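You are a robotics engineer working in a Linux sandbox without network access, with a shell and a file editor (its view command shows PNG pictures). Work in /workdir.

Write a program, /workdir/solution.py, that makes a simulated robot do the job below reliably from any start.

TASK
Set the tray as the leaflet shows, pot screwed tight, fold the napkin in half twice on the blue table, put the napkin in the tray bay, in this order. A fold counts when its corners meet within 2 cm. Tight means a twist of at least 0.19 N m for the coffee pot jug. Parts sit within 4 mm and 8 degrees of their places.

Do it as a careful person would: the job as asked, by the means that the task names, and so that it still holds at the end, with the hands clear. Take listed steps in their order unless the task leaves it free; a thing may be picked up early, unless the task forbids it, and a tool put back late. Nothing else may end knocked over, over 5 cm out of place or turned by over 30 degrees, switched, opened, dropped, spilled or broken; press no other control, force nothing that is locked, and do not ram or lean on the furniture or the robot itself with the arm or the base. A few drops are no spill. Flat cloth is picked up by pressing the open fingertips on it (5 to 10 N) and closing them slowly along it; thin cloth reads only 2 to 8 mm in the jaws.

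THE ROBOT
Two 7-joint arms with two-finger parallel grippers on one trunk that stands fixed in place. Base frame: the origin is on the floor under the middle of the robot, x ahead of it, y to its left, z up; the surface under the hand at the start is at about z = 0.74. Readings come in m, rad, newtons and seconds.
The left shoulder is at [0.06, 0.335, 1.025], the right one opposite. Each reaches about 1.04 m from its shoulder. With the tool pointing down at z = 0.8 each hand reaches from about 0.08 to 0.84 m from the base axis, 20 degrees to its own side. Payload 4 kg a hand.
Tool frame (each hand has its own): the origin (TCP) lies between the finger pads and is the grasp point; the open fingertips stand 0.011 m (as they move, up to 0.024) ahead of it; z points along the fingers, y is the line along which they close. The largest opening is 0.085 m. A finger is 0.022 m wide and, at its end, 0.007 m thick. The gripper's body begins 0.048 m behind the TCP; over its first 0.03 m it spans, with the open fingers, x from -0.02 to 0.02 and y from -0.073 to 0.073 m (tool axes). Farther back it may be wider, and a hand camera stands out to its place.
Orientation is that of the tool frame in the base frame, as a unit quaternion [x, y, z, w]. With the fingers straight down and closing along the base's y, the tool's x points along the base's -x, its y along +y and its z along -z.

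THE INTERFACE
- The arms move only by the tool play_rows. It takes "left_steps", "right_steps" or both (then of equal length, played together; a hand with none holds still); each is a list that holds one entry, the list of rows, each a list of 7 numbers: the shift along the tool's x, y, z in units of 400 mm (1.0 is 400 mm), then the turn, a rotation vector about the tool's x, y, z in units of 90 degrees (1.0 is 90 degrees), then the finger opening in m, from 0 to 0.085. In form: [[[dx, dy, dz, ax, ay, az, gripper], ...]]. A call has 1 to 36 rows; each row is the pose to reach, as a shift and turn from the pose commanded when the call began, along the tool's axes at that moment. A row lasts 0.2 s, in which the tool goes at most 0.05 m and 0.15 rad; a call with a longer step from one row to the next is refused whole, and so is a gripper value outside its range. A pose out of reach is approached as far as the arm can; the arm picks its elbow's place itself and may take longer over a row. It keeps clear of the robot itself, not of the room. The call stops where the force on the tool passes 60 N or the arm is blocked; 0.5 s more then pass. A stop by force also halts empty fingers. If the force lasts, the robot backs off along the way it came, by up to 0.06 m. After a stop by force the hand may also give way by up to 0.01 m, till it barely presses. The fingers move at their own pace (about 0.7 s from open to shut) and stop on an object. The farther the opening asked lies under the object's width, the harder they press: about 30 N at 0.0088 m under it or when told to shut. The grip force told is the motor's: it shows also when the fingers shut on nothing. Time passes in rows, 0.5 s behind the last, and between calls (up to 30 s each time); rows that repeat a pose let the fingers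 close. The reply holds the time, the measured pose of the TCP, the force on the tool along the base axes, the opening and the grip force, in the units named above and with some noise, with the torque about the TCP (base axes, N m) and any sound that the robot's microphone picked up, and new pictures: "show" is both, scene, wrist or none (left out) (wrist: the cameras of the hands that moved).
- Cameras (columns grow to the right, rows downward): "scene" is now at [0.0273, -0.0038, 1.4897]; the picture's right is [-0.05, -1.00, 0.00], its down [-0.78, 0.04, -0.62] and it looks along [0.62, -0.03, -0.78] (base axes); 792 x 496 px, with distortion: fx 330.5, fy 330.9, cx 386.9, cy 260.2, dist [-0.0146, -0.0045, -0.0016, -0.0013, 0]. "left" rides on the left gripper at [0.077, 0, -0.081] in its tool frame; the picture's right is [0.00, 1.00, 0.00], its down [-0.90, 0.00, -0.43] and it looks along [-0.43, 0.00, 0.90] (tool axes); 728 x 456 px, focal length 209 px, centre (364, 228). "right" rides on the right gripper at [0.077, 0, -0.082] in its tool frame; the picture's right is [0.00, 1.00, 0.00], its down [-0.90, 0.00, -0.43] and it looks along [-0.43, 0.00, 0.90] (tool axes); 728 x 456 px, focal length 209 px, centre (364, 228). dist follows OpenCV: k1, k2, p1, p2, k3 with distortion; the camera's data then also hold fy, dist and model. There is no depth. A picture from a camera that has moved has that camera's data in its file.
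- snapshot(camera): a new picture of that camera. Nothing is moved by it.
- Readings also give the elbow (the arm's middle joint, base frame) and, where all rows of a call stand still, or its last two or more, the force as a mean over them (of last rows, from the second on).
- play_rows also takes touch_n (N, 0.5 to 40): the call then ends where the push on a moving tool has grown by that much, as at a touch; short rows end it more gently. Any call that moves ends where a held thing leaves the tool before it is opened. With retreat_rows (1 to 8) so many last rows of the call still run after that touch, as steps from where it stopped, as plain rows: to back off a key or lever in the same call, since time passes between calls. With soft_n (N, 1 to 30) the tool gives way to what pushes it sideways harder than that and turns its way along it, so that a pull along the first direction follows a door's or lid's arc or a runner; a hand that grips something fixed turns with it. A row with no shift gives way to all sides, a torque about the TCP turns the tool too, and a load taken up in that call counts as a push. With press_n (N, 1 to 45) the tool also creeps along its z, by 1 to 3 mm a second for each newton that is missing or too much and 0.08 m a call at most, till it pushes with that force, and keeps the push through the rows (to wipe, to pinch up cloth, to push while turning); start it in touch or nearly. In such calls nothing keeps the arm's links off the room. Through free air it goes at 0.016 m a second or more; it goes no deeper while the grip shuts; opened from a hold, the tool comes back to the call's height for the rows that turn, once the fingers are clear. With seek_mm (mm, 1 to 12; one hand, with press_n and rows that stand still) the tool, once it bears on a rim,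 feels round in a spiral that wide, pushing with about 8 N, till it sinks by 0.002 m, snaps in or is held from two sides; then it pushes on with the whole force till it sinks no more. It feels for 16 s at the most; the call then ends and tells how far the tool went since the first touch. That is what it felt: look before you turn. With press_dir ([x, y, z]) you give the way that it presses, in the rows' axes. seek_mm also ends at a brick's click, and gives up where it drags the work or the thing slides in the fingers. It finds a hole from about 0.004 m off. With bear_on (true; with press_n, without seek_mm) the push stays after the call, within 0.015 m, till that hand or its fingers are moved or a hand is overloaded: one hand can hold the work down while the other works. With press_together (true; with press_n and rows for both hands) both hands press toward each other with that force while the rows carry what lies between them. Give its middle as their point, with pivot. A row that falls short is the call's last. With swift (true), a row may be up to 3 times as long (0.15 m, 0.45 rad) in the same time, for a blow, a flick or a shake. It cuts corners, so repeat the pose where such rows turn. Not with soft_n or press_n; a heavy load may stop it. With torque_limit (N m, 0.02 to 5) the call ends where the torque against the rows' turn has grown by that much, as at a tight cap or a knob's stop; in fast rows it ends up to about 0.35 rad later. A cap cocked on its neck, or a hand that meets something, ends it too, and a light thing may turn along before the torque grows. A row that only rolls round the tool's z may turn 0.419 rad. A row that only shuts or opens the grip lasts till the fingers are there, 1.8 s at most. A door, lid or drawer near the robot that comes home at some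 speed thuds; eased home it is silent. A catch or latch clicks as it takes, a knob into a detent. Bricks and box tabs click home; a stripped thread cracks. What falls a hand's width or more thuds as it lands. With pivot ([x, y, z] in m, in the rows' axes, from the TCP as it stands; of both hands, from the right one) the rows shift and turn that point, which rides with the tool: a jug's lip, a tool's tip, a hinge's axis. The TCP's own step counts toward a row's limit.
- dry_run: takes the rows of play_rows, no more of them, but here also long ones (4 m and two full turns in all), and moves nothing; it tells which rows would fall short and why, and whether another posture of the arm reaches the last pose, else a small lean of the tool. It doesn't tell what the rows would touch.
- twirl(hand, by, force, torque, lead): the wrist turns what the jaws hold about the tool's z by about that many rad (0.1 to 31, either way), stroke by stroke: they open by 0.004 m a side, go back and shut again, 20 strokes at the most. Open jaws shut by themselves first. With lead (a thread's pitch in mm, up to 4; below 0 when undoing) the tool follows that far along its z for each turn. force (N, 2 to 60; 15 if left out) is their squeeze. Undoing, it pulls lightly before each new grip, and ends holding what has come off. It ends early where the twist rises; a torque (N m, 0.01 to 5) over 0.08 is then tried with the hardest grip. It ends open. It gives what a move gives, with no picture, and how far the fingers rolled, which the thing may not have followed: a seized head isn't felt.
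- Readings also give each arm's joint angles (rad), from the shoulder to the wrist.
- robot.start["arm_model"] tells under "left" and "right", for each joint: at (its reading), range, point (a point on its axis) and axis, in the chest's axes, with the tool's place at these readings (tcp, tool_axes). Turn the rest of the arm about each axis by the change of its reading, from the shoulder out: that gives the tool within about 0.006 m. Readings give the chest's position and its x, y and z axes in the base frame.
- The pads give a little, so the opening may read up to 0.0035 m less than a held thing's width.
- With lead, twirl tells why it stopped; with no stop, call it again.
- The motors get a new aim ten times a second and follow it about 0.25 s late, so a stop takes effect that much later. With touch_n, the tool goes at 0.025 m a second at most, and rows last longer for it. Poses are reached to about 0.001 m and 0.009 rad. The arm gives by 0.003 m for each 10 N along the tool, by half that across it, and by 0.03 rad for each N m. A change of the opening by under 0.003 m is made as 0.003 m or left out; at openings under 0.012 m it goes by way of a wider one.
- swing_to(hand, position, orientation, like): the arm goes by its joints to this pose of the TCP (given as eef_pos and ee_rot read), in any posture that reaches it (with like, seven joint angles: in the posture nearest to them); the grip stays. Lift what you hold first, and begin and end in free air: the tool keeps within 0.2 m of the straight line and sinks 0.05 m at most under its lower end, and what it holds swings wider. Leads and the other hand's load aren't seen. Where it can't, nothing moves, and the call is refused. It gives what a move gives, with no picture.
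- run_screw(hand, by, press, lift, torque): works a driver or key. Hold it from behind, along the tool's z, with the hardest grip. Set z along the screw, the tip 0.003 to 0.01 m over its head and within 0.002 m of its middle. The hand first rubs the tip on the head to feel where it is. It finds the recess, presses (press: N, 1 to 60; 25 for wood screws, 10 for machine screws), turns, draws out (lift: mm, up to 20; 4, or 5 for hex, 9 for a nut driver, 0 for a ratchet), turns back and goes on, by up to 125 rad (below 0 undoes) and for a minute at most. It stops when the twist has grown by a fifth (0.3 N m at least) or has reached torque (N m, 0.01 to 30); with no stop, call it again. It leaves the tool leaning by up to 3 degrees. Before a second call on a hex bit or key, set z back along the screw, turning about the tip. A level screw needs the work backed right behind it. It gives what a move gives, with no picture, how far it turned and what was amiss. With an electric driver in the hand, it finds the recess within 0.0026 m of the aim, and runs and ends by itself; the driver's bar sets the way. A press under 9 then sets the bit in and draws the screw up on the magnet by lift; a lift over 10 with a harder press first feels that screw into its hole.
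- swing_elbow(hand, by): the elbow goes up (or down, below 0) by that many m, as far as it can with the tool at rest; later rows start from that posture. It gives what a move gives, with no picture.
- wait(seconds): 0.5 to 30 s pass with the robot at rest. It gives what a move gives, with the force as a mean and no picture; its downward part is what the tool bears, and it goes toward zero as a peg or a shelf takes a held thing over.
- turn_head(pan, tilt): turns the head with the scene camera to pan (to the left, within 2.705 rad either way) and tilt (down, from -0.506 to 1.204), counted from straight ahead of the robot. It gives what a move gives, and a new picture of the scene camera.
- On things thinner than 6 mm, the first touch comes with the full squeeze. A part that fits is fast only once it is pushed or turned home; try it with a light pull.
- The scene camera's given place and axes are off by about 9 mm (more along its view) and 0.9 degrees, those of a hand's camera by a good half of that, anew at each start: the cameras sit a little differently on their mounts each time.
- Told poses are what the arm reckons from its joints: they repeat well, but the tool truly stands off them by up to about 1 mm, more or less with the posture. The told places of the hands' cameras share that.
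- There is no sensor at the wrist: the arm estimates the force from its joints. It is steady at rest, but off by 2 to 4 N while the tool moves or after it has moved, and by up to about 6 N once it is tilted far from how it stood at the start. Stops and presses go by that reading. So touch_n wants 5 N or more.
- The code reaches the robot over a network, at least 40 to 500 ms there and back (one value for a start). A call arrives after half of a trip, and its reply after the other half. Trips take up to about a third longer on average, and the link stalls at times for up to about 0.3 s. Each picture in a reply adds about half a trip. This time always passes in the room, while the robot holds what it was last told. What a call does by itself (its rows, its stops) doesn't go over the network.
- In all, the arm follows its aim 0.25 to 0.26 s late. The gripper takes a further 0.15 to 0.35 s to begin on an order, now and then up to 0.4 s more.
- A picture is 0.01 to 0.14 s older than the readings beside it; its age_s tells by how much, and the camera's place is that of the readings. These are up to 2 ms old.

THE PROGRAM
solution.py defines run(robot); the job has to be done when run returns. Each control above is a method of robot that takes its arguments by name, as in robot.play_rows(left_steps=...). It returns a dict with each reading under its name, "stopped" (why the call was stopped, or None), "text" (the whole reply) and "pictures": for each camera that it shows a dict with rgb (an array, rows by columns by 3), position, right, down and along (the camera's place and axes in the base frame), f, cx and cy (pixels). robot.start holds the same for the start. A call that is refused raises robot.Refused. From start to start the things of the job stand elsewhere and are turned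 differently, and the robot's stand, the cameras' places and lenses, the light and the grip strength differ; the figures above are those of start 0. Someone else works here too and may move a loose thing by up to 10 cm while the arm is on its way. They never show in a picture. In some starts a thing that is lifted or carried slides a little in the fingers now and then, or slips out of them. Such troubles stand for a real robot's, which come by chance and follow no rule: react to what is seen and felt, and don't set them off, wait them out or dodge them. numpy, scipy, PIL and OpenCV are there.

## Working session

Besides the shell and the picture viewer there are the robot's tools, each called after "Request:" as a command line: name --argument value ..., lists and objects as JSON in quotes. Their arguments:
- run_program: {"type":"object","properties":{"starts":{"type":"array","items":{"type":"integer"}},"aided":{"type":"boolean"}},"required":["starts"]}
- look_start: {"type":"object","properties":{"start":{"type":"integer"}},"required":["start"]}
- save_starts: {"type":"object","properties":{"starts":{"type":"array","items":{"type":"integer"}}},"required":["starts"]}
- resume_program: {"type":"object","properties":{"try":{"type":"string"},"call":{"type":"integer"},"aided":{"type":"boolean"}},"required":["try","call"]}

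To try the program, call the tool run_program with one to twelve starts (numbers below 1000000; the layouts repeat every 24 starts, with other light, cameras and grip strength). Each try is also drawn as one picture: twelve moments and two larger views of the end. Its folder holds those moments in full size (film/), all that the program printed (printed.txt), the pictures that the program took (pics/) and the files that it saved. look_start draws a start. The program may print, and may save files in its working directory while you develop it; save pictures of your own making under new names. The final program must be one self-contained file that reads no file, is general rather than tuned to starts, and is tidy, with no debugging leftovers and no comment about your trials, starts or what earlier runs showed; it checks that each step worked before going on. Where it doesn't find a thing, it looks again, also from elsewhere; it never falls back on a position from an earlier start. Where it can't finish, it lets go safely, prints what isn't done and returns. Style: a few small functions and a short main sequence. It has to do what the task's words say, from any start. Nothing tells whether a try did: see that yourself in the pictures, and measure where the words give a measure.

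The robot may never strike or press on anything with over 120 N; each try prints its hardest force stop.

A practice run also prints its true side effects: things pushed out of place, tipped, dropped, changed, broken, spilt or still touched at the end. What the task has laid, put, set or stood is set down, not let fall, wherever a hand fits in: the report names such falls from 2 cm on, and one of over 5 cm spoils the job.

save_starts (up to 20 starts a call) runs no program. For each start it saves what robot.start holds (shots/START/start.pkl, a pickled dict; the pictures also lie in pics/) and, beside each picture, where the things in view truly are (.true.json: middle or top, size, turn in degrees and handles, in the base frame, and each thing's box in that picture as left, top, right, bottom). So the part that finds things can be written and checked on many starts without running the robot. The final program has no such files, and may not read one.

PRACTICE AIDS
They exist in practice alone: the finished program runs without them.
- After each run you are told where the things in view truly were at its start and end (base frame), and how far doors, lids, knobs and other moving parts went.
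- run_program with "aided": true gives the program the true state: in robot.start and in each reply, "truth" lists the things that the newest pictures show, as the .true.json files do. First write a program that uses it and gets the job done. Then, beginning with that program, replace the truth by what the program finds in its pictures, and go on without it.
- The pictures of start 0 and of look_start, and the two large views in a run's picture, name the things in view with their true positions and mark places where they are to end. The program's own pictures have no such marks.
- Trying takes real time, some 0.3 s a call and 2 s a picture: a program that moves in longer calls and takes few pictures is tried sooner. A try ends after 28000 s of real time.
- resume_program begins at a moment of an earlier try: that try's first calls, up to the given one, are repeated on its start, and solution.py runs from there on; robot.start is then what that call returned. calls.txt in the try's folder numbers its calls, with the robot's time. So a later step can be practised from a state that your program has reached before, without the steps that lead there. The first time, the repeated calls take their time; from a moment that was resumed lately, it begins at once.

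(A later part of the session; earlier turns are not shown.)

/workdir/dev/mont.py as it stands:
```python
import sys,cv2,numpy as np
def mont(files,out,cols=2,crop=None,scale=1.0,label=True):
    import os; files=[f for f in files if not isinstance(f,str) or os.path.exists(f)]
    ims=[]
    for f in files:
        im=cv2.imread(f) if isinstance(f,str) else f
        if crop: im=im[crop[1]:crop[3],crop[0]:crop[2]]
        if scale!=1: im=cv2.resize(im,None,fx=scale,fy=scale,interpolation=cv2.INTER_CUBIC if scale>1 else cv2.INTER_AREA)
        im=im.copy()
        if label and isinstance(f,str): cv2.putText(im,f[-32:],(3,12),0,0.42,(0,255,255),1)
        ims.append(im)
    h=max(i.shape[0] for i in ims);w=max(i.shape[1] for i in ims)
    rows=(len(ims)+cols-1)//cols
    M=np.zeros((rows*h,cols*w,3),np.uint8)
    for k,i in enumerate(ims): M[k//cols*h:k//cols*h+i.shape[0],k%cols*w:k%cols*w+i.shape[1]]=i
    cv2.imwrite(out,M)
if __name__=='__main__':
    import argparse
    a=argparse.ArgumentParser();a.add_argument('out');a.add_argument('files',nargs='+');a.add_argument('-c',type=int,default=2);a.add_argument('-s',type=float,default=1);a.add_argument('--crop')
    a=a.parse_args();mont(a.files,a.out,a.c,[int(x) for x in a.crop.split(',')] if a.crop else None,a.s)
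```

Request:
run_program --starts '[1202,1203,1205,1210,1218,1219,1227,1234]' --aided true

```text
start 1202: the program ran to its end; ended at 181 s after 90 calls; force stops 2, the hardest at 78 N; side effects: none; picture: runs/060_start1202/film.png
truly, at the start (base frame, m): coffee pot boiler middle [0.703, 0.123, 0.772], turned -106.0 degrees; coffee funnel middle [0.445, -0.117, 0.765], turned -4.0 degrees; filter gasket middle [0.41, -0.194, 0.762], turned -89.0 degrees; coffee pot lid middle [0.6, 0.07, 0.757], turned -90.0 degrees; demitasse middle [0.424, -0.275, 0.762], turned -94.0 degrees; demitasse middle [0.419, -0.346, 0.762], turned -2.0 degrees; blue sugar bowl middle [0.447, 0.119, 0.758], turned -54.0 degrees; sugar bowl lid middle [0.522, 0.14, 0.755], turned -95.0 degrees; coffee pot jug middle [0.422, 0.011, 0.775], turned -155.0 degrees; napkin middle [0.539, 0.376, 0.74], its own corners [[0.402, 0.551, 0.741], [0.366, 0.251, 0.741], [0.667, 0.208, 0.741], [0.703, 0.508, 0.742]], 100% lying open; blue table top [0.715, 0.05, 0.74], turned -90.0 degrees; tray bay top [0.62, -0.282, 0.745], turned -90.0 degrees; funnel rest middle [0.41, -0.159, 0.759], turned -89.0 degrees; coffee tray middle [0.62, -0.2, 0.75], turned -90.0 degrees; coffee tray leaflet middle [0.889, -0.183, 0.873], turned -89.0 degrees
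truly, at the end (base frame, m): coffee pot boiler middle [0.703, 0.123, 0.772], turned -106.0 degrees; coffee funnel middle [0.445, -0.117, 0.765], turned -4.0 degrees; coffee pot lid middle [0.6, 0.07, 0.757], turned -90.0 degrees; demitasse middle [0.424, -0.275, 0.762], turned -94.0 degrees; demitasse middle [0.419, -0.346, 0.762], turned -2.0 degrees; blue sugar bowl middle [0.447, 0.119, 0.758], turned -54.0 degrees; sugar bowl lid middle [0.522, 0.14, 0.755], turned -95.0 degrees; coffee pot jug middle [0.473, -0.014, 0.775], turned -145.0 degrees; napkin middle [0.426, 0.075, 0.758], its own corners [[0.4, -0.012, 0.744], [0.403, -0.001, 0.742], [0.396, -0.009, 0.741], [0.401, 0.004, 0.761]], 22% lying open; blue table top [0.715, 0.05, 0.74], turned -90.0 degrees; tray bay top [0.623, -0.285, 0.745], turned -91.0 degrees; funnel rest middle [0.41, -0.159, 0.759], turned -89.0 degrees; coffee tray middle [0.624, -0.203, 0.75], turned -91.0 degrees
square 24 g[8 7 1][-1 4 19] | FAILED the napkin's corners could not be gripped

start 1203: the program ran to its end; ended at 172 s after 75 calls; force stops 0; side effects: none; picture: runs/060_start1203/film.png
truly, at the start (base frame, m): coffee pot boiler middle [0.829, -0.126, 0.772], turned -115.0 degrees; coffee funnel middle [0.52, -0.388, 0.779], turned -96.0 degrees; filter gasket middle [0.512, -0.458, 0.762], turned -96.0 degrees; coffee pot lid middle [0.722, -0.093, 0.757], turned -93.0 degrees; demitasse middle [0.642, -0.683, 0.762], turned 11.0 degrees; demitasse middle [0.537, -0.553, 0.762], turned 161.0 degrees; blue sugar bowl middle [0.548, -0.074, 0.758], turned -85.0 degrees; sugar bowl lid middle [0.624, -0.128, 0.755], turned -107.0 degrees; coffee pot jug middle [0.529, -0.2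, 0.775], turned 96.0 degrees; napkin middle [0.678, 0.186, 0.74], its own corners [[0.57, 0.38, 0.741], [0.487, 0.089, 0.741], [0.778, 0.0, 0.741], [0.86, 0.291, 0.742]], 100% lying open; blue table top [0.815, -0.15, 0.74], turned -90.0 degrees; tray bay top [0.72, -0.482, 0.745], turned -90.0 degrees; funnel rest middle [0.516, -0.423, 0.759], turned -96.0 degrees; coffee tray middle [0.72, -0.4, 0.75], turned -90.0 degrees
truly, at the end (base frame, m): coffee pot boiler middle [0.829, -0.126, 0.772], turned -115.0 degrees; coffee funnel middle [0.52, -0.388, 0.779], turned -96.0 degrees; filter gasket middle [0.512, -0.458, 0.762], turned -96.0 degrees; coffee pot lid middle [0.722, -0.093, 0.757], turned -93.0 degrees; demitasse middle [0.537, -0.553, 0.762], turned 161.0 degrees; blue sugar bowl middle [0.548, -0.074, 0.758], turned -85.0 degrees; sugar bowl lid middle [0.624, -0.128, 0.755], turned -107.0 degrees; coffee pot jug middle [0.529, -0.2, 0.775], turned 96.0 degrees; napkin middle [0.509, 0.057, 0.746], its own corners [[0.454, -0.043, 0.741], [0.436, 0.007, 0.741], [0.443, -0.004, 0.74], [0.442, -0.024, 0.741]], 27% lying open; blue table top [0.815, -0.15, 0.74], turned -90.0 degrees; funnel rest middle [0.516, -0.423, 0.759], turned -96.0 degrees
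square 49 g[-5 12 0][-5 13 4] | FAILED the napkin's corners could not be gripped

start 1205: the program ran to its end; ended at 197 s after 104 calls; force stops 0; side effects: none; picture: runs/060_start1205/film.png
truly, at the start (base frame, m): coffee pot boiler middle [0.7, -0.075, 0.772], turned -90.0 degrees; coffee funnel middle [0.425, -0.244, 0.779], turned -86.0 degrees; filter gasket middle [0.43, -0.314, 0.762], turned -86.0 degrees; coffee pot lid middle [0.603, -0.097, 0.757], turned -91.0 degrees; demitasse middle [0.455, -0.478, 0.762], turned -108.0 degrees; demitasse middle [0.472, -0.63, 0.762], turned 56.0 degrees; blue sugar bowl middle [0.847, -0.047, 0.758], turned 162.0 degrees; sugar bowl lid middle [0.548, -0.012, 0.755], turned -84.0 degrees; coffee pot jug middle [0.41, -0.106, 0.775], turned 100.0 degrees; napkin middle [0.571, 0.205, 0.74], its own corners [[0.374, 0.306, 0.741], [0.467, 0.019, 0.741], [0.758, 0.107, 0.741], [0.664, 0.394, 0.742]], 100% lying open; blue table top [0.715, -0.1, 0.74], turned -90.0 degrees; tray bay top [0.62, -0.432, 0.745], turned -90.0 degrees; coffee tray middle [0.62, -0.35, 0.75], turned -90.0 degrees; funnel rest middle [0.427, -0.279, 0.759], turned -86.0 degrees; coffee tray leaflet middle [0.889, -0.34, 0.873], turned -96.0 degrees
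truly, at the end (base frame, m): coffee pot boiler middle [0.7, -0.075, 0.772], turned -90.0 degrees; coffee funnel middle [0.425, -0.244, 0.779], turned -86.0 degrees; filter gasket middle [0.43, -0.314, 0.762], turned -86.0 degrees; coffee pot lid middle [0.603, -0.097, 0.757], turned -91.0 degrees; demitasse middle [0.455, -0.478, 0.762], turned -108.0 degrees; demitasse middle [0.472, -0.63, 0.762], turned 56.0 degrees; blue sugar bowl middle [0.847, -0.047, 0.758], turned 162.0 degrees; sugar bowl lid middle [0.548, -0.012, 0.755], turned -84.0 degrees; coffee pot jug middle [0.41, -0.106, 0.775], turned 100.0 degrees; napkin middle [0.613, -0.437, 0.761], its own corners [[0.538, -0.539, 0.75], [0.571, -0.475, 0.746], [0.671, -0.368, 0.747], [0.536, -0.513, 0.758]], 28% lying open; blue table top [0.715, -0.1, 0.74], turned -90.0 degrees; tray bay top [0.62, -0.432, 0.745], turned -90.0 degrees; coffee tray middle [0.62, -0.35, 0.75], turned -90.0 degrees; funnel rest middle [0.427, -0.279, 0.759], turned -86.0 degrees; coffee tray leaflet middle [0.889, -0.34, 0.873], turned -96.0 degrees
square 48 g[-6 6 4][-5 8 3] | bay 216  |

start 1210: the program ran to its end; ended at 191 s after 98 calls; force stops 0; side effects: none; picture: runs/060_start1210/film.png
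truly, at the start (base frame, m): coffee pot boiler middle [0.891, -0.11, 0.772], turned -92.0 degrees; coffee funnel middle [0.482, -0.268, 0.779], turned -85.0 degrees; filter gasket middle [0.488, -0.338, 0.762], turned -85.0 degrees; coffee pot lid middle [0.698, -0.054, 0.757], turned -78.0 degrees; demitasse middle [0.488, -0.432, 0.762], turned -109.0 degrees; demitasse middle [0.472, -0.583, 0.762], turned 137.0 degrees; blue sugar bowl middle [0.481, -0.033, 0.758], turned -105.0 degrees; sugar bowl lid middle [0.615, -0.082, 0.755], turned -90.0 degrees; coffee pot jug middle [0.473, -0.139, 0.775], turned -22.0 degrees; napkin middle [0.696, 0.169, 0.74], its own corners [[0.542, 0.329, 0.741], [0.537, 0.027, 0.741], [0.84, 0.015, 0.741], [0.846, 0.317, 0.742]], 100% lying open; blue table top [0.765, -0.1, 0.74], turned -90.0 degrees; tray bay top [0.67, -0.432, 0.745], turned -90.0 degrees; funnel rest middle [0.485, -0.303, 0.759], turned -85.0 degrees; coffee tray middle [0.67, -0.35, 0.75], turned -90.0 degrees
truly, at the end (base frame, m): coffee pot boiler middle [0.891, -0.11, 0.772], turned -92.0 degrees; coffee funnel middle [0.482, -0.268, 0.779], turned -85.0 degrees; filter gasket middle [0.488, -0.338, 0.762], turned -85.0 degrees; coffee pot lid middle [0.698, -0.054, 0.757], turned -78.0 degrees; demitasse middle [0.488, -0.432, 0.762], turned -109.0 degrees; demitasse middle [0.472, -0.583, 0.762], turned 137.0 degrees; blue sugar bowl middle [0.481, -0.033, 0.758], turned -105.0 degrees; sugar bowl lid middle [0.615, -0.082, 0.755], turned -90.0 degrees; coffee pot jug middle [0.473, -0.139, 0.775], turned -22.0 degrees; napkin middle [0.663, -0.449, 0.754], its own corners [[0.595, -0.511, 0.751], [0.59, -0.515, 0.749], [0.595, -0.512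, 0.747], [0.603, -0.518, 0.754]], 24% lying open; blue table top [0.765, -0.1, 0.74], turned -90.0 degrees; tray bay top [0.67, -0.432, 0.745], turned -90.0 degrees; coffee tray middle [0.67, -0.35, 0.75], turned -90.0 degrees; funnel rest middle [0.485, -0.303, 0.759], turned -85.0 degrees; coffee tray leaflet middle [0.912, -0.403, 0.873], turned -88.0 degrees
square 17 g[-2 5 7][-4 6 4] | bay 14  |

start 1218: the program ran to its end; ended at 183 s after 83 calls; force stops 0; side effects: cafe napkin is still touched; picture: runs/060_start1218/film.png
truly, at the start (base frame, m): coffee pot boiler middle [0.805, -0.078, 0.772], turned -114.0 degrees; coffee funnel middle [0.531, -0.25, 0.779], turned -102.0 degrees; filter gasket middle [0.516, -0.319, 0.762], turned -102.0 degrees; coffee pot lid middle [0.7, -0.08, 0.757], turned -90.0 degrees; demitasse middle [0.554, -0.439, 0.762], turned 45.0 degrees; demitasse middle [0.651, -0.594, 0.762], turned 28.0 degrees; blue sugar bowl middle [0.525, -0.021, 0.758], turned -159.0 degrees; sugar bowl lid middle [0.624, -0.097, 0.755], turned -89.0 degrees; coffee pot jug middle [0.518, -0.13, 0.775], turned -11.0 degrees; napkin middle [0.686, 0.198, 0.74], its own corners [[0.523, 0.349, 0.741], [0.535, 0.047, 0.741], [0.839, 0.053, 0.741], [0.827, 0.355, 0.742]], 100% lying open; blue table top [0.815, -0.1, 0.74], turned -90.0 degrees; tray bay top [0.72, -0.432, 0.745], turned -90.0 degrees; funnel rest middle [0.524, -0.284, 0.759], turned -102.0 degrees; coffee tray middle [0.72, -0.35, 0.75], turned -90.0 degrees
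truly, at the end (base frame, m): coffee pot boiler middle [0.805, -0.078, 0.772], turned -114.0 degrees; coffee funnel middle [0.531, -0.25, 0.779], turned -102.0 degrees; filter gasket middle [0.516, -0.319, 0.762], turned -102.0 degrees; coffee pot lid middle [0.7, -0.08, 0.757], turned -90.0 degrees; demitasse middle [0.554, -0.439, 0.762], turned 45.0 degrees; demitasse middle [0.651, -0.594, 0.762], turned 28.0 degrees; blue sugar bowl middle [0.525, -0.021, 0.758], turned -159.0 degrees; napkin middle [0.489, 0.074, 0.742], its own corners [[0.443, -0.01, 0.769], [0.43, 0.014, 0.757], [0.432, 0.017, 0.751], [0.439, 0.0, 0.765]], 26% lying open; blue table top [0.815, -0.1, 0.74], turned -90.0 degrees; funnel rest middle [0.524, -0.284, 0.759], turned -102.0 degrees
square 19 g[-3 5 5][-6 6 1] | FAILED the napkin's corners could not be gripped

start 1219: the program ran to its end; ended at 184 s after 83 calls; force stops 0; side effects: none; picture: runs/060_start1219/film.png
truly, at the start (base frame, m): coffee pot boiler middle [0.836, -0.073, 0.772], turned -102.0 degrees; coffee funnel middle [0.496, -0.315, 0.779], turned -97.0 degrees; filter gasket middle [0.487, -0.384, 0.762], turned -97.0 degrees; coffee pot lid middle [0.714, -0.078, 0.757], turned -68.0 degrees; demitasse middle [0.477, -0.476, 0.762], turned 150.0 degrees; demitasse middle [0.616, -0.626, 0.762], turned 51.0 degrees; blue sugar bowl middle [0.471, -0.034, 0.758], turned -80.0 degrees; sugar bowl lid middle [0.579, -0.07, 0.755], turned -172.0 degrees; coffee pot jug middle [0.487, -0.141, 0.775], turned 89.0 degrees; napkin middle [0.606, 0.219, 0.74], its own corners [[0.447, 0.374, 0.741], [0.452, 0.071, 0.741], [0.755, 0.07, 0.741], [0.751, 0.372, 0.742]], 100% lying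 open; blue table top [0.765, -0.1, 0.74], turned -90.0 degrees; tray bay top [0.67, -0.432, 0.745], turned -90.0 degrees; funnel rest middle [0.491, -0.35, 0.759], turned -97.0 degrees; coffee tray middle [0.67, -0.35, 0.75], turned -90.0 degrees
truly, at the end (base frame, m): coffee pot boiler middle [0.836, -0.073, 0.772], turned -102.0 degrees; coffee funnel middle [0.496, -0.315, 0.779], turned -97.0 degrees; filter gasket middle [0.487, -0.384, 0.762], turned -97.0 degrees; coffee pot lid middle [0.714, -0.078, 0.757], turned -68.0 degrees; demitasse middle [0.477, -0.476, 0.762], turned 150.0 degrees; demitasse middle [0.616, -0.626, 0.762], turned 51.0 degrees; blue sugar bowl middle [0.471, -0.034, 0.758], turned -80.0 degrees; sugar bowl lid middle [0.579, -0.07, 0.755], turned -172.0 degrees; coffee pot jug middle [0.487, -0.141, 0.775], turned 89.0 degrees; napkin middle [0.666, -0.441, 0.753], its own corners [[0.605, -0.522, 0.747], [0.585, -0.502, 0.75], [0.592, -0.504, 0.747], [0.603, -0.511, 0.751]], 26% lying open; blue table top [0.765, -0.1, 0.74], turned -90.0 degrees; tray bay top [0.67, -0.432, 0.745], turned -90.0 degrees; coffee tray middle [0.67, -0.35, 0.75], turned -90.0 degrees; funnel rest middle [0.491, -0.35, 0.759], turned -97.0 degrees
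square 27 g[-3 6 3][-6 8 2] | bay 28  |

start 1227: the program ran to its end; ended at 174 s after 83 calls; force stops 0; side effects: none; picture: runs/060_start1227/film.png
truly, at the start (base frame, m): coffee pot boiler middle [0.829, -0.126, 0.772], turned -115.0 degrees; coffee funnel middle [0.52, -0.388, 0.779], turned -96.0 degrees; filter gasket middle [0.512, -0.458, 0.762], turned -96.0 degrees; coffee pot lid middle [0.722, -0.093, 0.757], turned -93.0 degrees; demitasse middle [0.642, -0.683, 0.762], turned 11.0 degrees; demitasse middle [0.537, -0.553, 0.762], turned 161.0 degrees; blue sugar bowl middle [0.548, -0.074, 0.758], turned -85.0 degrees; sugar bowl lid middle [0.624, -0.128, 0.755], turned -107.0 degrees; coffee pot jug middle [0.529, -0.2, 0.775], turned 96.0 degrees; napkin middle [0.678, 0.186, 0.74], its own corners [[0.57, 0.38, 0.741], [0.487, 0.089, 0.741], [0.778, 0.0, 0.741], [0.86, 0.291, 0.742]], 100% lying open; blue table top [0.815, -0.15, 0.74], turned -90.0 degrees; tray bay top [0.72, -0.482, 0.745], turned -90.0 degrees; funnel rest middle [0.516, -0.423, 0.759], turned -96.0 degrees; coffee tray middle [0.72, -0.4, 0.75], turned -90.0 degrees
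truly, at the end (base frame, m): coffee pot boiler middle [0.829, -0.126, 0.772], turned -115.0 degrees; coffee funnel middle [0.52, -0.388, 0.779], turned -96.0 degrees; filter gasket middle [0.512, -0.458, 0.762], turned -96.0 degrees; coffee pot lid middle [0.722, -0.093, 0.757], turned -93.0 degrees; demitasse middle [0.642, -0.683, 0.762], turned 11.0 degrees; demitasse middle [0.537, -0.553, 0.762], turned 161.0 degrees; blue sugar bowl middle [0.548, -0.074, 0.758], turned -85.0 degrees; sugar bowl lid middle [0.624, -0.128, 0.755], turned -107.0 degrees; coffee pot jug middle [0.529, -0.2, 0.775], turned 96.0 degrees; napkin middle [0.717, -0.496, 0.753], its own corners [[0.666, -0.565, 0.747], [0.647, -0.563, 0.747], [0.654, -0.558, 0.747], [0.657, -0.569, 0.748]], 24% lying open; blue table top [0.815, -0.15, 0.74], turned -90.0 degrees; tray bay top [0.72, -0.482, 0.745], turned -90.0 degrees; coffee tray middle [0.72, -0.4, 0.75], turned -90.0 degrees; funnel rest middle [0.516, -0.423, 0.759], turned -96.0 degrees; coffee tray leaflet middle [0.999, -0.43, 0.873], turned -102.0 degrees
square 21 g[-4 4 4][-12 6 1] | bay 19  |

start 1234: the program ran to its end; ended at 162 s after 90 calls; force stops 0; side effects: cafe napkin is still touched; picture: runs/060_start1234/film.png
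truly, at the start (base frame, m): coffee pot boiler middle [0.891, -0.11, 0.772], turned -92.0 degrees; coffee funnel middle [0.482, -0.268, 0.779], turned -85.0 degrees; filter gasket middle [0.488, -0.338, 0.762], turned -85.0 degrees; coffee pot lid middle [0.698, -0.054, 0.757], turned -78.0 degrees; demitasse middle [0.488, -0.432, 0.762], turned -109.0 degrees; demitasse middle [0.472, -0.583, 0.762], turned 137.0 degrees; blue sugar bowl middle [0.481, -0.033, 0.758], turned -105.0 degrees; sugar bowl lid middle [0.615, -0.082, 0.755], turned -90.0 degrees; coffee pot jug middle [0.473, -0.139, 0.775], turned -22.0 degrees; napkin middle [0.696, 0.169, 0.74], its own corners [[0.542, 0.329, 0.741], [0.537, 0.027, 0.741], [0.84, 0.015, 0.741], [0.846, 0.317, 0.742]], 100% lying open; blue table top [0.765, -0.1, 0.74], turned -90.0 degrees; tray bay top [0.67, -0.432, 0.745], turned -90.0 degrees; coffee tray middle [0.67, -0.35, 0.75], turned -90.0 degrees; funnel rest middle [0.485, -0.303, 0.759], turned -85.0 degrees; coffee tray leaflet middle [0.912, -0.403, 0.873], turned -88.0 degrees
truly, at the end (base frame, m): coffee pot boiler middle [0.891, -0.11, 0.772], turned -92.0 degrees; coffee funnel middle [0.482, -0.268, 0.779], turned -85.0 degrees; filter gasket middle [0.488, -0.338, 0.762], turned -85.0 degrees; coffee pot lid middle [0.698, -0.054, 0.757], turned -78.0 degrees; demitasse middle [0.488, -0.432, 0.762], turned -109.0 degrees; blue sugar bowl middle [0.481, -0.033, 0.758], turned -105.0 degrees; sugar bowl lid middle [0.615, -0.082, 0.755], turned -90.0 degrees; coffee pot jug middle [0.473, -0.139, 0.775], turned -22.0 degrees; napkin middle [0.432, 0.064, 0.74], its own corners [[0.403, -0.029, 0.766], [0.378, 0.01, 0.759], [0.382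, -0.009, 0.726], [0.399, -0.018, 0.766]], 25% lying open; blue table top [0.765, -0.1, 0.74], turned -90.0 degrees; funnel rest middle [0.485, -0.303, 0.759], turned -85.0 degrees
square 34 g[-3 5 6][-6 6 3] | FAILED the napkin's corners could not be gripped
```

```bash
cd /workdir; python dev/s2.py 060
```

```text
060_start1202 e0.355 {lean1: 0.15, skew: 0, cuts: [12, 25, 28, 31, 34], exit: back, w: 0.012, L: [0.003, 0.007, 0.016], R: [0.006, 0.005, 0.014]}
  strip R [  8   7   1] L [ -1   4  19] x [ 41  49 -25 -24] | slide row12[  0   0] row25[ -1   0] row28[ -1   0] row31[ -1   0] row34[  0   0] flip[  0   0] out[  0   0] pat[  0   0]
  fall flip[-18 -10] out[-12 -34] let_go[-13 -34] pat[-13 -34] top 0.798
  pat  S=24 x[  7   4   5] y[  8  -3  13] z[  1   2   4  21]
060_start1203 e0.454 {lean1: 0.45, skew: 0, cuts: [], exit: back, w: 0.012, L: [0.003, 0.007, 0.016], R: [0.006, 0.005, 0.014]}
  strip R [ -5  12   0] L [ -5  13   3] x [ -5 -10 -21 -16] | slide flip[ -3   4] out[ -3   3] pat[ -3   3]
  fall flip[-18 -10] out[-14 -36] let_go[-14 -35] pat[-14 -45] top 0.767
  pat  S=50 x[ -7  14   9] y[ 11 -34 -13] z[  1   1   1   4]
060_start1205 e0.355 {lean1: 0.15, skew: 0, cuts: [12, 25, 28, 31, 34], exit: back, w: 0.02, L: [0.003, 0.007, 0.016], R: [0.006, 0.005, 0.014]}
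  strip R [ -6   7   4] L [ -5   8   3] x [-16 -22 -20 -15] | slide row12[ -2   4] row25[ -4   9] row28[ -4   9] row31[ -4   9] row34[ -4   9] flip[ -4   6] out[-10   5] pat[-11   5]
  fall flip[-12  11] out[ -8 -34] let_go[ -8 -34] pat[ -9 -34] top 0.761
  pat  S=49 x[ -1  26  16] y[  4 -31 -15] z[-19 -19   1   2]  pat' S=217 x[-100 -133 -135] y[-107 -171 -145] z[  7   6  10  18]
060_start1210 e0.406 {lean1: 0.45, skew: 0.06, cuts: [12, 25, 28, 31, 34], exit: back, w: 0.012, L: [0.003, 0.007, 0.016], R: [0.006, 0.005, 0.014]}
  strip R [ -2   5   7] L [ -4   6   4] x [-20 -22 -19 -15] | slide row12[  0  -2] row25[ -2   1] row28[ -1   1] row31[  0   1] row34[  0   0] flip[ -3  -5] out[ -3  -5] pat[ -2  -9]
  fall flip[-19   0] out[-25 -16] let_go[-26 -16] pat[-27 -16] top 0.771
  pat  S=17 x[ -2   4  10] y[  5   6   3] z[ -8  -2   0   6]  pat' S=14 x[ -5   0   8] y[ -3   1  -6] z[  7   9  11  14]
060_start1218 e0.454 {lean1: 0.15, skew: 0, cuts: [], exit: back, w: 0.012, L: [0.003, 0.007, 0.016], R: [0.006, 0.005, 0.014]}
  strip R [ -3   5   5] L [ -6   6   1] x [-18 -21 -15  -9] | slide flip[ -1  -3] out[ -1  -3] pat[ -3  -1]
  fall flip[-17  -4] out[-24 -16] let_go[-23 -15] pat[-22 -26] top 0.763
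  pat  S=20 x[ -3   4   7] y[  4 -14  -8] z[ -9  -4  -8   4]
060_start1219 e0.403 {lean1: 0.45, skew: 0.06, cuts: [], exit: back, w: 0.012, L: [0.003, 0.007, 0.016], R: [0.006, 0.005, 0.014]}
  strip R [ -3   6   3] L [ -6   8   2] x [-18 -21 -19 -13] | slide flip[-11  12] out[ -8  12] pat[ -8  13]
  fall flip[-13  12] out[-19 -14] let_go[-19 -14] pat[-19 -14] top 0.775
  pat  S=27 x[ -2  15  13] y[  5 -15  -6] z[-13  -8  -1   3]  pat' S=28 x[ -7  13  11] y[  2 -18  -7] z[  7  10   7  11]
060_start1227 e0.454 {lean1: 0.45, skew: 0, cuts: [], exit: back, w: 0.012, L: [0.003, 0.007, 0.016], R: [0.006, 0.005, 0.014]}
  strip R [ -4   4   4] L [-12   6   1] x [-16 -20 -17  -5] | slide flip[  1  -4] out[  2  -4] pat[  2  -6]
  fall flip[-18  -8] out[ -8  -9] let_go[ -8  -9] pat[ -7 -15] top 0.766
  pat  S=22 x[ -4  15   3] y[  3   0   0] z[ -6  -2   8  14]  pat' S=19 x[ -7  12   3] y[ -5  -7 -11] z[  7   7   7   8]
060_start1234 e0.403 {lean1: 0.15, skew: 0.06, cuts: [12, 25, 28, 31, 34], exit: back, w: 0.02, L: [0.003, 0.007, 0.016], R: [0.006, 0.005, 0.014]}
  strip R [ -3   5   6] L [ -6   6   3] x [-17 -20 -19 -13] | slide row12[  0  -2] row25[ -2   0] row28[ -2   1] row31[ -2   1] row34[ -3   2] flip[ -7   0] out[ -6   0] pat[ -6   0]
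  fall flip[-18  -4] out[-18 -20] let_go[-17 -25] pat[-16 -38] top 0.761
  pat  S=34 x[ -2  16  22] y[  4 -25 -16] z[-10  -4   0   2]
```

```bash
cd /workdir && ls runs/060_start1210/pics | grep png | tail -36 | tr '\n' ' '; grep -n snapshot runs/060_start1210/calls.txt | tail -32 | tr '\n' ' '
```

```text
016_right.png 019_left.png 020_right.png 022_left.png 023_right.png 030_left.png 031_right.png 035_left.png 036_right.png 046_right.png 049_right.png 052_right.png 055_right.png 058_right.png 063_right.png 066_right.png 067_left.png 069_right.png 070_left.png 072_right.png 073_left.png 076_right.png 077_left.png 079_right.png 080_left.png 082_right.png 085_right.png 087_right.png 094_right.png 097_right.png 099_right.png 104_right.png 111_right.png 113_right.png 119_right.png 121_right.png 19:19 32.7 s snapshot 24:24 53.6 s snapshot 25:25 53.8 s snapshot 28:28 62.1 s snapshot 29:29 62.4 s snapshot 36:36 84.9 s snapshot 38:38 88.7 s snapshot 41:41 91.6 s snapshot 43:43 94.8 s snapshot 45:45 102.8 s snapshot 49:49 111.1 s snapshot 51:51 115.3 s snapshot 52:52 115.5 s snapshot 54:54 119.1 s snapshot 55:55 119.4 s snapshot 57:57 120.9 s snapshot 58:58 121.2 s snapshot 60:60 122.8 s snapshot 61:61 123.1 s snapshot 63:63 124.8 s snapshot 64:64 125.1 s snapshot 66:66 126.4 s snapshot 68:68 130.9 s snapshot 70:70 135.0 s snapshot 76:76 144.0 s snapshot 78:78 145.7 s snapshot 80:80 150.2 s snapshot 84:84 157.7 s snapshot 89:89 174.8 s snapshot 91:91 179.8 s snapshot 96:96 188.7 s snapshot 98:98 190.4 s snapshot 
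```

```bash
cd /workdir && rm -f v/m.png; python dev/mont.py v/m.png runs/060_start1210/pics/{066_right,067_left,069_right,070_left,072_right,073_left,076_right,077_left,079_right,080_left,082_right,085_right}.png -c 4 -s 0.6
```

```text
(no output)
```

View /workdir/v/m.png

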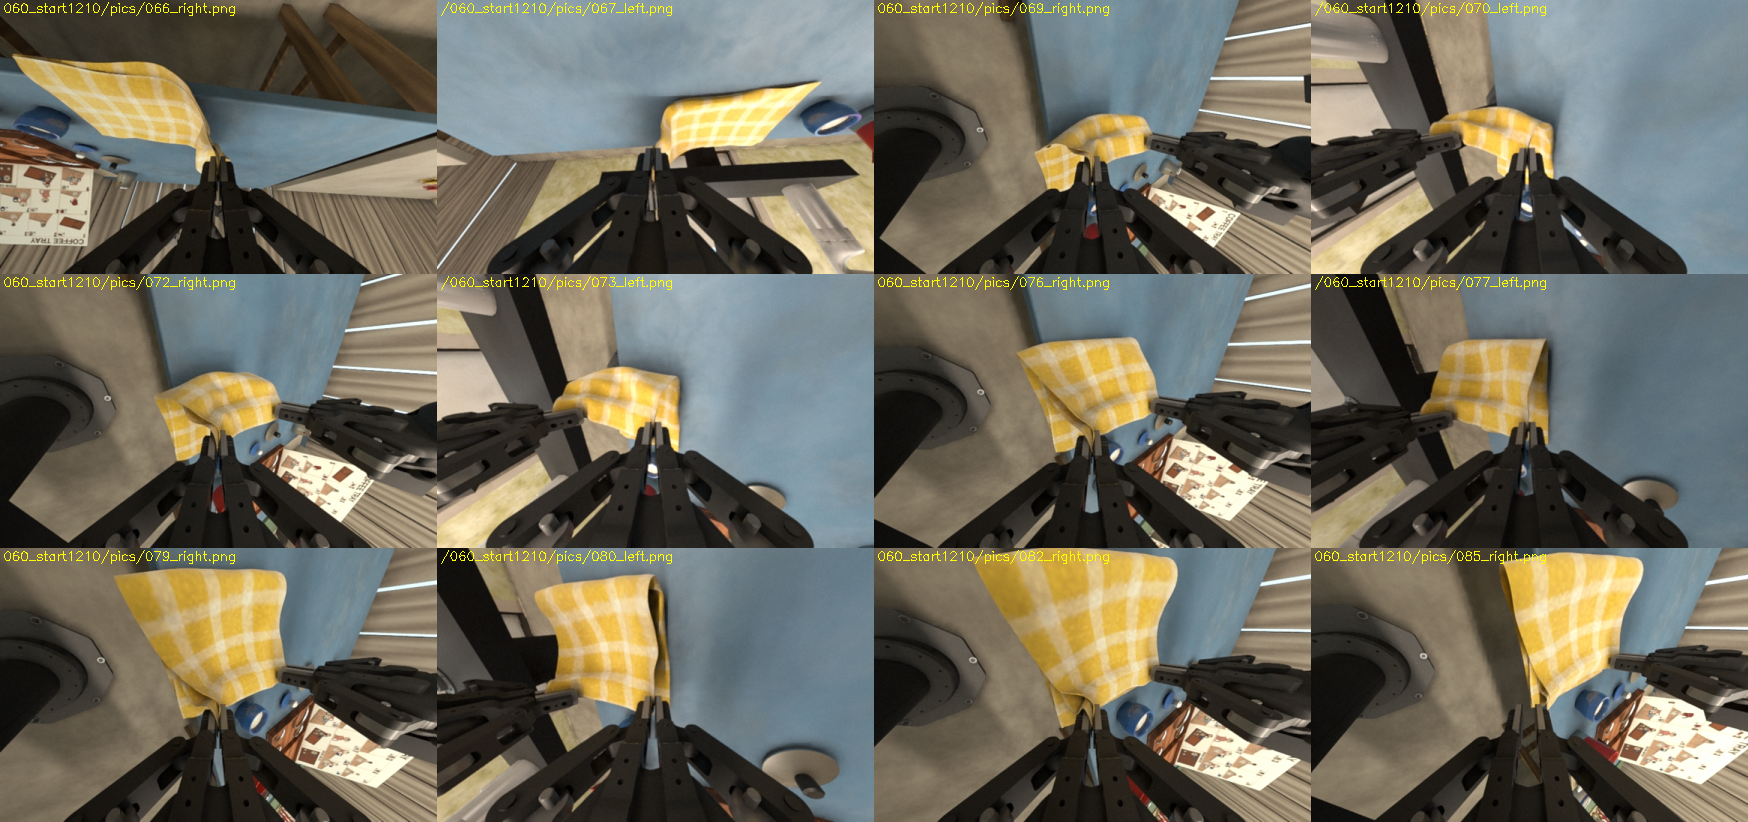

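```bash
cd /workdir; cat src/c_plan.py; sed -n 1,110p src/e_table.py
```

```text
# ---------------------------------------------------------------- planning

def hand_boxes(opening):
    """Boxes (least and most x, y, z in the tool frame) that fill one half of the gripper, its camera and the wrist."""
    pad, tip = opening * 500, tip_reach(opening) * 1000
    return np.array([(-11, 11, pad, pad + 7, tip - 6, tip), (-11, 11, pad, pad + 13, tip - 37, tip - 6),
                     (-17, 17, pad, pad + 32, -48, tip - 37), (-20, 20, 0, pad / 3 + 61, -78, -48),
                     (-55, 92, 0, 25, -110, -78), (-38, 38, 0, 60, -110, -78),
                     (-45, 85, 0, 45, -180, -150)]).reshape(-1, 3, 2) / 1000


@functools.lru_cache
def hand_points(opening):
    """Points that fill the gripper, its camera and the wrist, in the tool frame."""
    grids = [np.meshgrid(*(np.linspace(a, b, 2 + int((b - a) / 0.016)) for a, b in box)) for box in hand_boxes(opening)]
    half = np.concatenate([np.reshape(grid, (3, -1)).T for grid in grids])
    return np.concatenate([half, half * [1, -1, 1]])


def clearances(points, posts):
    """The least gap between each point and upright posts (x, y, radius, top), up to 0.012."""
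    across = distance.cdist(points[:, :2], posts[:, :2]) - posts[:, 2]
    return np.maximum(across, points[:, None, 2] - posts[:, 3]).min(1, initial=0.012)


def grip_pose(kind, foot, heading, lean, tilt=(0, 0, 0)):
    """The tool's pose when it holds a part whose foot is at `foot`; heading and lean count as if that stood upright."""
    R = turn(tilt) @ facing(heading, lean)
    height = kind.low + 0.008 * np.cos(lean) + 0.011 * np.sin(lean)
    return foot + turn(tilt) @ (height * UP) - R[:, 2] * (tip_reach(kind.width) - 0.008), R


def rate_grip(arm, p, R, opening, posts):
    """How good a grip is: in reach also when raised, clear of other things, level and not far from straight ahead."""
    points, aside = p + hand_points(min(OPEN, opening)) @ R.T, abs(wrap(bearing(R[:, 0]) - bearing(p - arm.shoulder)))
    if not (arm.reaches(p, R) and arm.reaches(p + 0.05 * UP, R)) or points[:, 2].min() < TABLE:
        return -1.0
    awkward = 0.002 * aside + 0.02 * (abs(bearing(R[:, 0])) > 1.93) + 0.1 * abs(R[2, 1])
    return clearances(points, posts).min() - awkward


def clear_of_handle(heading, handle):
    """Whether jaws that close across the heading miss the jug's handle and spout."""
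    return handle is None or abs(wrap(handle - heading, np.pi)) < 0.9


def plan_grips(arm, part, goal, posts):
    """The lean, and the headings for picking up and for setting down, that leave the most room."""
    plans, kind = [], part.kind
    for lean in np.arange(max(kind.lean, norm(part.tilt) - 0.6), 1.35, 0.1):
        pick = max((rate_grip(arm, *grip_pose(kind, part.foot, h, lean, part.tilt), kind.width + 0.02, posts), h)
                   for h in HEADINGS if clear_of_handle(h, part.handle))
        put = max((rate_grip(arm, *grip_pose(kind, goal, h, lean), kind.width + 0.012, posts), h) for h in HEADINGS)
        plans.append((pick[0] + put[0] + min(pick[0], put[0]) - 0.015 * lean, lean, pick[1], put[1]))
    if not plans or max(plans)[0] < -0.5:
        raise Failed(f"the {kind.name} lies so that it cannot be gripped")
    return max(plans)[1:]


def lowest_clear(points, posts, gap):
    """How far points must be raised to pass the table and the posts by `gap`."""
    posts = posts[norm(posts[:, :2] - points[:, :2].mean(0)) < 0.25]
    over = distance.cdist(points[:, :2], posts[:, :2]) < posts[:, 2] + 0.011
    return (np.where(over, posts[:, 3], TABLE).max(1, initial=TABLE) - points[:, 2]).max() + gap


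def travel(arm, p, R, grip, posts):
    """Takes the hand to a pose, clear of the posts. A load goes low and slowly, and stays above what is under it."""
    if arm.wrist_flipped and not arm.load:
        arm.unwind()
    body, gap, step = hand_points(max(arm.width, grip)), 0.035, 0.04
    if arm.load:
        rim = arm.load.kind.radius * toward(np.arange(12) * np.pi / 6)
        rims = arm.load.foot + np.r_[rim, rim + arm.load.kind.height * UP] @ turn(-arm.load.tilt)
        body, gap, step = np.r_[body, (rims - arm.p) @ arm.R], 0.012, 0.025
    spin, across = turn_between(arm.R, R), toward(bearing(p - arm.p) + np.pi / 2)
    shares = np.linspace(0, 1, 3 + int(max(norm(p - arm.p) / (0.7 * step), norm(spin) / 0.12)))
    axes, ways = [turn(spin * share) @ arm.R for share in shares], []
    for bow in (0, 0.05, -0.05, 0.1, -0.1, 0.16, -0.16):
        for wave in (0, 0.04, -0.04):
            aside = bow * np.sin(np.pi * shares) + wave * np.sin(2 * np.pi * shares)
            track = arm.p + np.outer(shares, p - arm.p) + np.outer(aside, across)
            track[:, 0] = np.maximum(track[:, 0], min(arm.p[0], p[0], 0.55))
            need = np.array([lowest_clear(level(q) + body @ S.T, posts, gap) for q, S in zip(track, axes)])
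            keep = [0, -1] if arm.load else slice(None)
            need[keep] = np.maximum(need[keep], track[keep, 2])
            need = ndimage.maximum_filter1d(need, 3)
            track[:, 2] = (need - 1.5 * norm(track[:, None, :2] - track[:, :2])).max(1)
            cost = track[:, 2].mean() + 0.2 * norm(np.diff(track, axis=0)).sum()
            ways.append((cost + sum(not arm.reaches(q, S) for q, S in zip(track, axes)), track))
    poses = [(q, S, grip) for q, S in zip(min(ways, key=lambda way: way[0])[1], axes)]
    return move({arm: poses if arm.load else poses + [(p, R, grip)]}, step=step)


# ---------------------------------------------------------------- what stands on the table

def tray_strokes():
    """Strokes along the tray's rings and rim, in its own axes."""
    rings = [circle_strokes([(inner, 5.7), (outer, 5.7)], 24) + [x / 1000, y / 1000, 0] for x, y, inner, outer in RINGS]
    rims = [strokes_along([(x, y, 14.5), (-x, y, 14.5), (-x, -y, 14.5), (x, -y, 14.5), (x, y, 14.5)], 14) / 1000
            for x, y in ((114.5, 194.5), (109.5, 188.5))]
    return np.concatenate(rings + rims)


def fit_handle(views, jug):
    """Sees where the jug's handle and spout point, favouring the bearing that they were thought to have."""
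    sides = np.r_[strokes_along([(-35.5, 8.5, 70), (-46, 0, 70)], 6), strokes_along([(39, 5, 60), (60, 5, 60)], 8)]
    known, before = jug.handle is not None, jug.handle or 0.0
    axes = turn(jug.tilt) @ turn(before * UP)
    _, spin, mark = fit(views, np.r_[sides, sides * [1, -1, 1]] / 1000, jug.foot, axes, (0, 0, 0, 0, 0, np.pi),
                        jug.kind.grey, doubt=1.5 * known)
    jug.handle = before + spin @ axes[:, 2]
    log('  handle', mark, np.degrees(wrap(before)), np.degrees(wrap(jug.handle)), [t['yaw'] for t in LAST['truth'] if 'jug' in t['name']])


def survey(left, right, offset):
    """Pictures of the whole table, the left and the right hand's by turns."""
    views = []
    for places in SURVEY:
        poses = {arm: [(place[:3] + offset, facing(*place[3:]), OPEN)] for arm, place in zip((left, right), places)}
        if views:
            move(poses)
        else:
            for arm, [(p, R, _)] in poses.items():
                arm.swing(p, R, POSTURE)
        views += [View(left), View(right)]
    return views


def look_around(arm, spot, posts, wide):
    """Pictures of a spot from three places above it."""
    heading, views = bearing(spot - arm.shoulder), []
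    for way in ((-0.4, -1, 0), (-0.4, 1, 0), (0.6, 0, 0)):
        aim = level(spot, TABLE) + wide * turn(heading * UP) @ way
        poses = [(aim - R @ [0.03, 0, 0.1 + wide], R) for R in (facing(heading, 0.1 * k) for k in range(7))]
        poses += [(poses[-1][0] - 0.02 * k * toward(heading), poses[-1][1]) for k in range(15)]
        travel(arm, *next((pose for pose in poses if arm.reaches(*pose)), poses[0]), OPEN, posts)
        views.append(View(arm))
    return views


class Table:
    """What is known of the things on the table."""

    def __init__(self, left, right):
        views = survey(left, right, 0)
        calibrate(views[::2])
        calibrate(views[1::2])
        if not self.take_stock(views):
            if not self.take_stock(views + survey(left, right, np.array([0.04, -0.04, -0.03]))):
                raise Failed("the tray, one of its parts or the napkin is not to be seen")

    def take_stock(self, views):
        """Finds the tray, the parts, the table's front edge and what is in the way. True if all are there."""
        cells = lattice(np.array([0.7, -0.05, TABLE]), (0.4, 0.75, 0), 0.003)[:, :, 0]
        tints = [view.tints(cells) for view in views]
        usual, bare = np.nanmedian(tints[1::2], 0), np.any([alike(seen, 0, 0.15) for seen in tints], 0)
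        if not (self.find_tray(views[1::2], cells[largest_patch(alike(usual, TRAY_TINT, 0.2))])
                and self.find_parts(views[1::2])):
            return False
        self.edge = np.median(cells[largest_patch(bare).argmax(0), 0, 0][abs(cells[0, :, 1] - 0.1) < 0.35]) - 0.003
        self.napkin = napkin_corners(views[::2], np.array([0.65, 0.28, 0]), 0.002)
        behind = (cells[..., 0] > self.tray[0] + 0.135) & (abs(cells[..., 1] - self.tray[1]) < 0.25)
        tall = ndimage.binary_opening(~bare & behind, np.ones((25, 25)))
        self.fixed = [(x, y, 0.01, 1.0) for x, y, _ in cells[::7, ::7][tall[::7, ::7]]]
        funnel, gasket = self.parts[1:3]
        stand = funnel.foot if funnel.foot[2] > TABLE + 0.01 else max(
            sightings(views[1::2], STAND, gasket.foot, (0.09, 0.09), STAND.stands),
            key=lambda seen: seen[0] - 10 * abs(norm((seen[1] - gasket.foot)[:2]) - 0.07))[1]
        self.stand = Part(STAND, level(stand, TABLE))
        self.fixed += [(*stand[:2], STAND.radius, TABLE + STAND.height), (*gasket.foot[:2], 0.015, gasket.foot[2])]
        return self.napkin is not None

    def find_tray(self, views, wood):
        """Fits the tray, either way round, to the wood-coloured cells. True if it suits the views."""
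        if len(wood) < 3000:
            return False
        middle, sides, angle = cv2.minAreaRect(np.float32(wood[:, :2]))
        heading = np.radians(angle) + (np.pi / 2 if sides[0] > sides[1] else 0)
        marks = []
        for self.heading in (heading, heading + np.pi):
            self.tray = level(middle, TRAY_FLOOR)
            marks.append((self.fit_tray(views, 0.012, 0.02), self.heading, self.tray))
        mark, self.heading, self.tray = max(marks, key=lambda seen: seen[0])
        return mark > 0.2

    def fit_tray(self, views, reach, swivel):
        axes = turn(self.heading * UP)
        place, spin, mark = fit(views, tray_strokes(), self.tray, axes, (reach, reach, 0, 0, 0, swivel))
        if mark > 0.15:
            self.tray, self.heading = place, self.heading + spin[2]
        return mark

    def find_parts(self, views):
        """Gives each wanted part the best sighting that is still free. True if all were found."""
        seen = [(mark, foot, kind) for kind in KINDS
                for mark, foot in sightings(views, kind, np.array([0.68, -0.2, 0]), (0.32, 0.58), kind.stands)]
        wanted, parts = KINDS + KINDS[-1:], []
        for mark, foot, kind in sorted(seen, key=lambda sighting: -sighting[0]):
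            if mark > 0.13 and kind in wanted and all(norm((foot - part.foot)[:2]) > 0.04 for part in parts):
                wanted.remove(kind)
                parts.append(Part(kind, foot))
                self.fit_part(views, parts[-1], 0.002, 0)
        self.parts = sorted(parts, key=lambda part: (KINDS.index(part.kind), -part.foot[1]))
```

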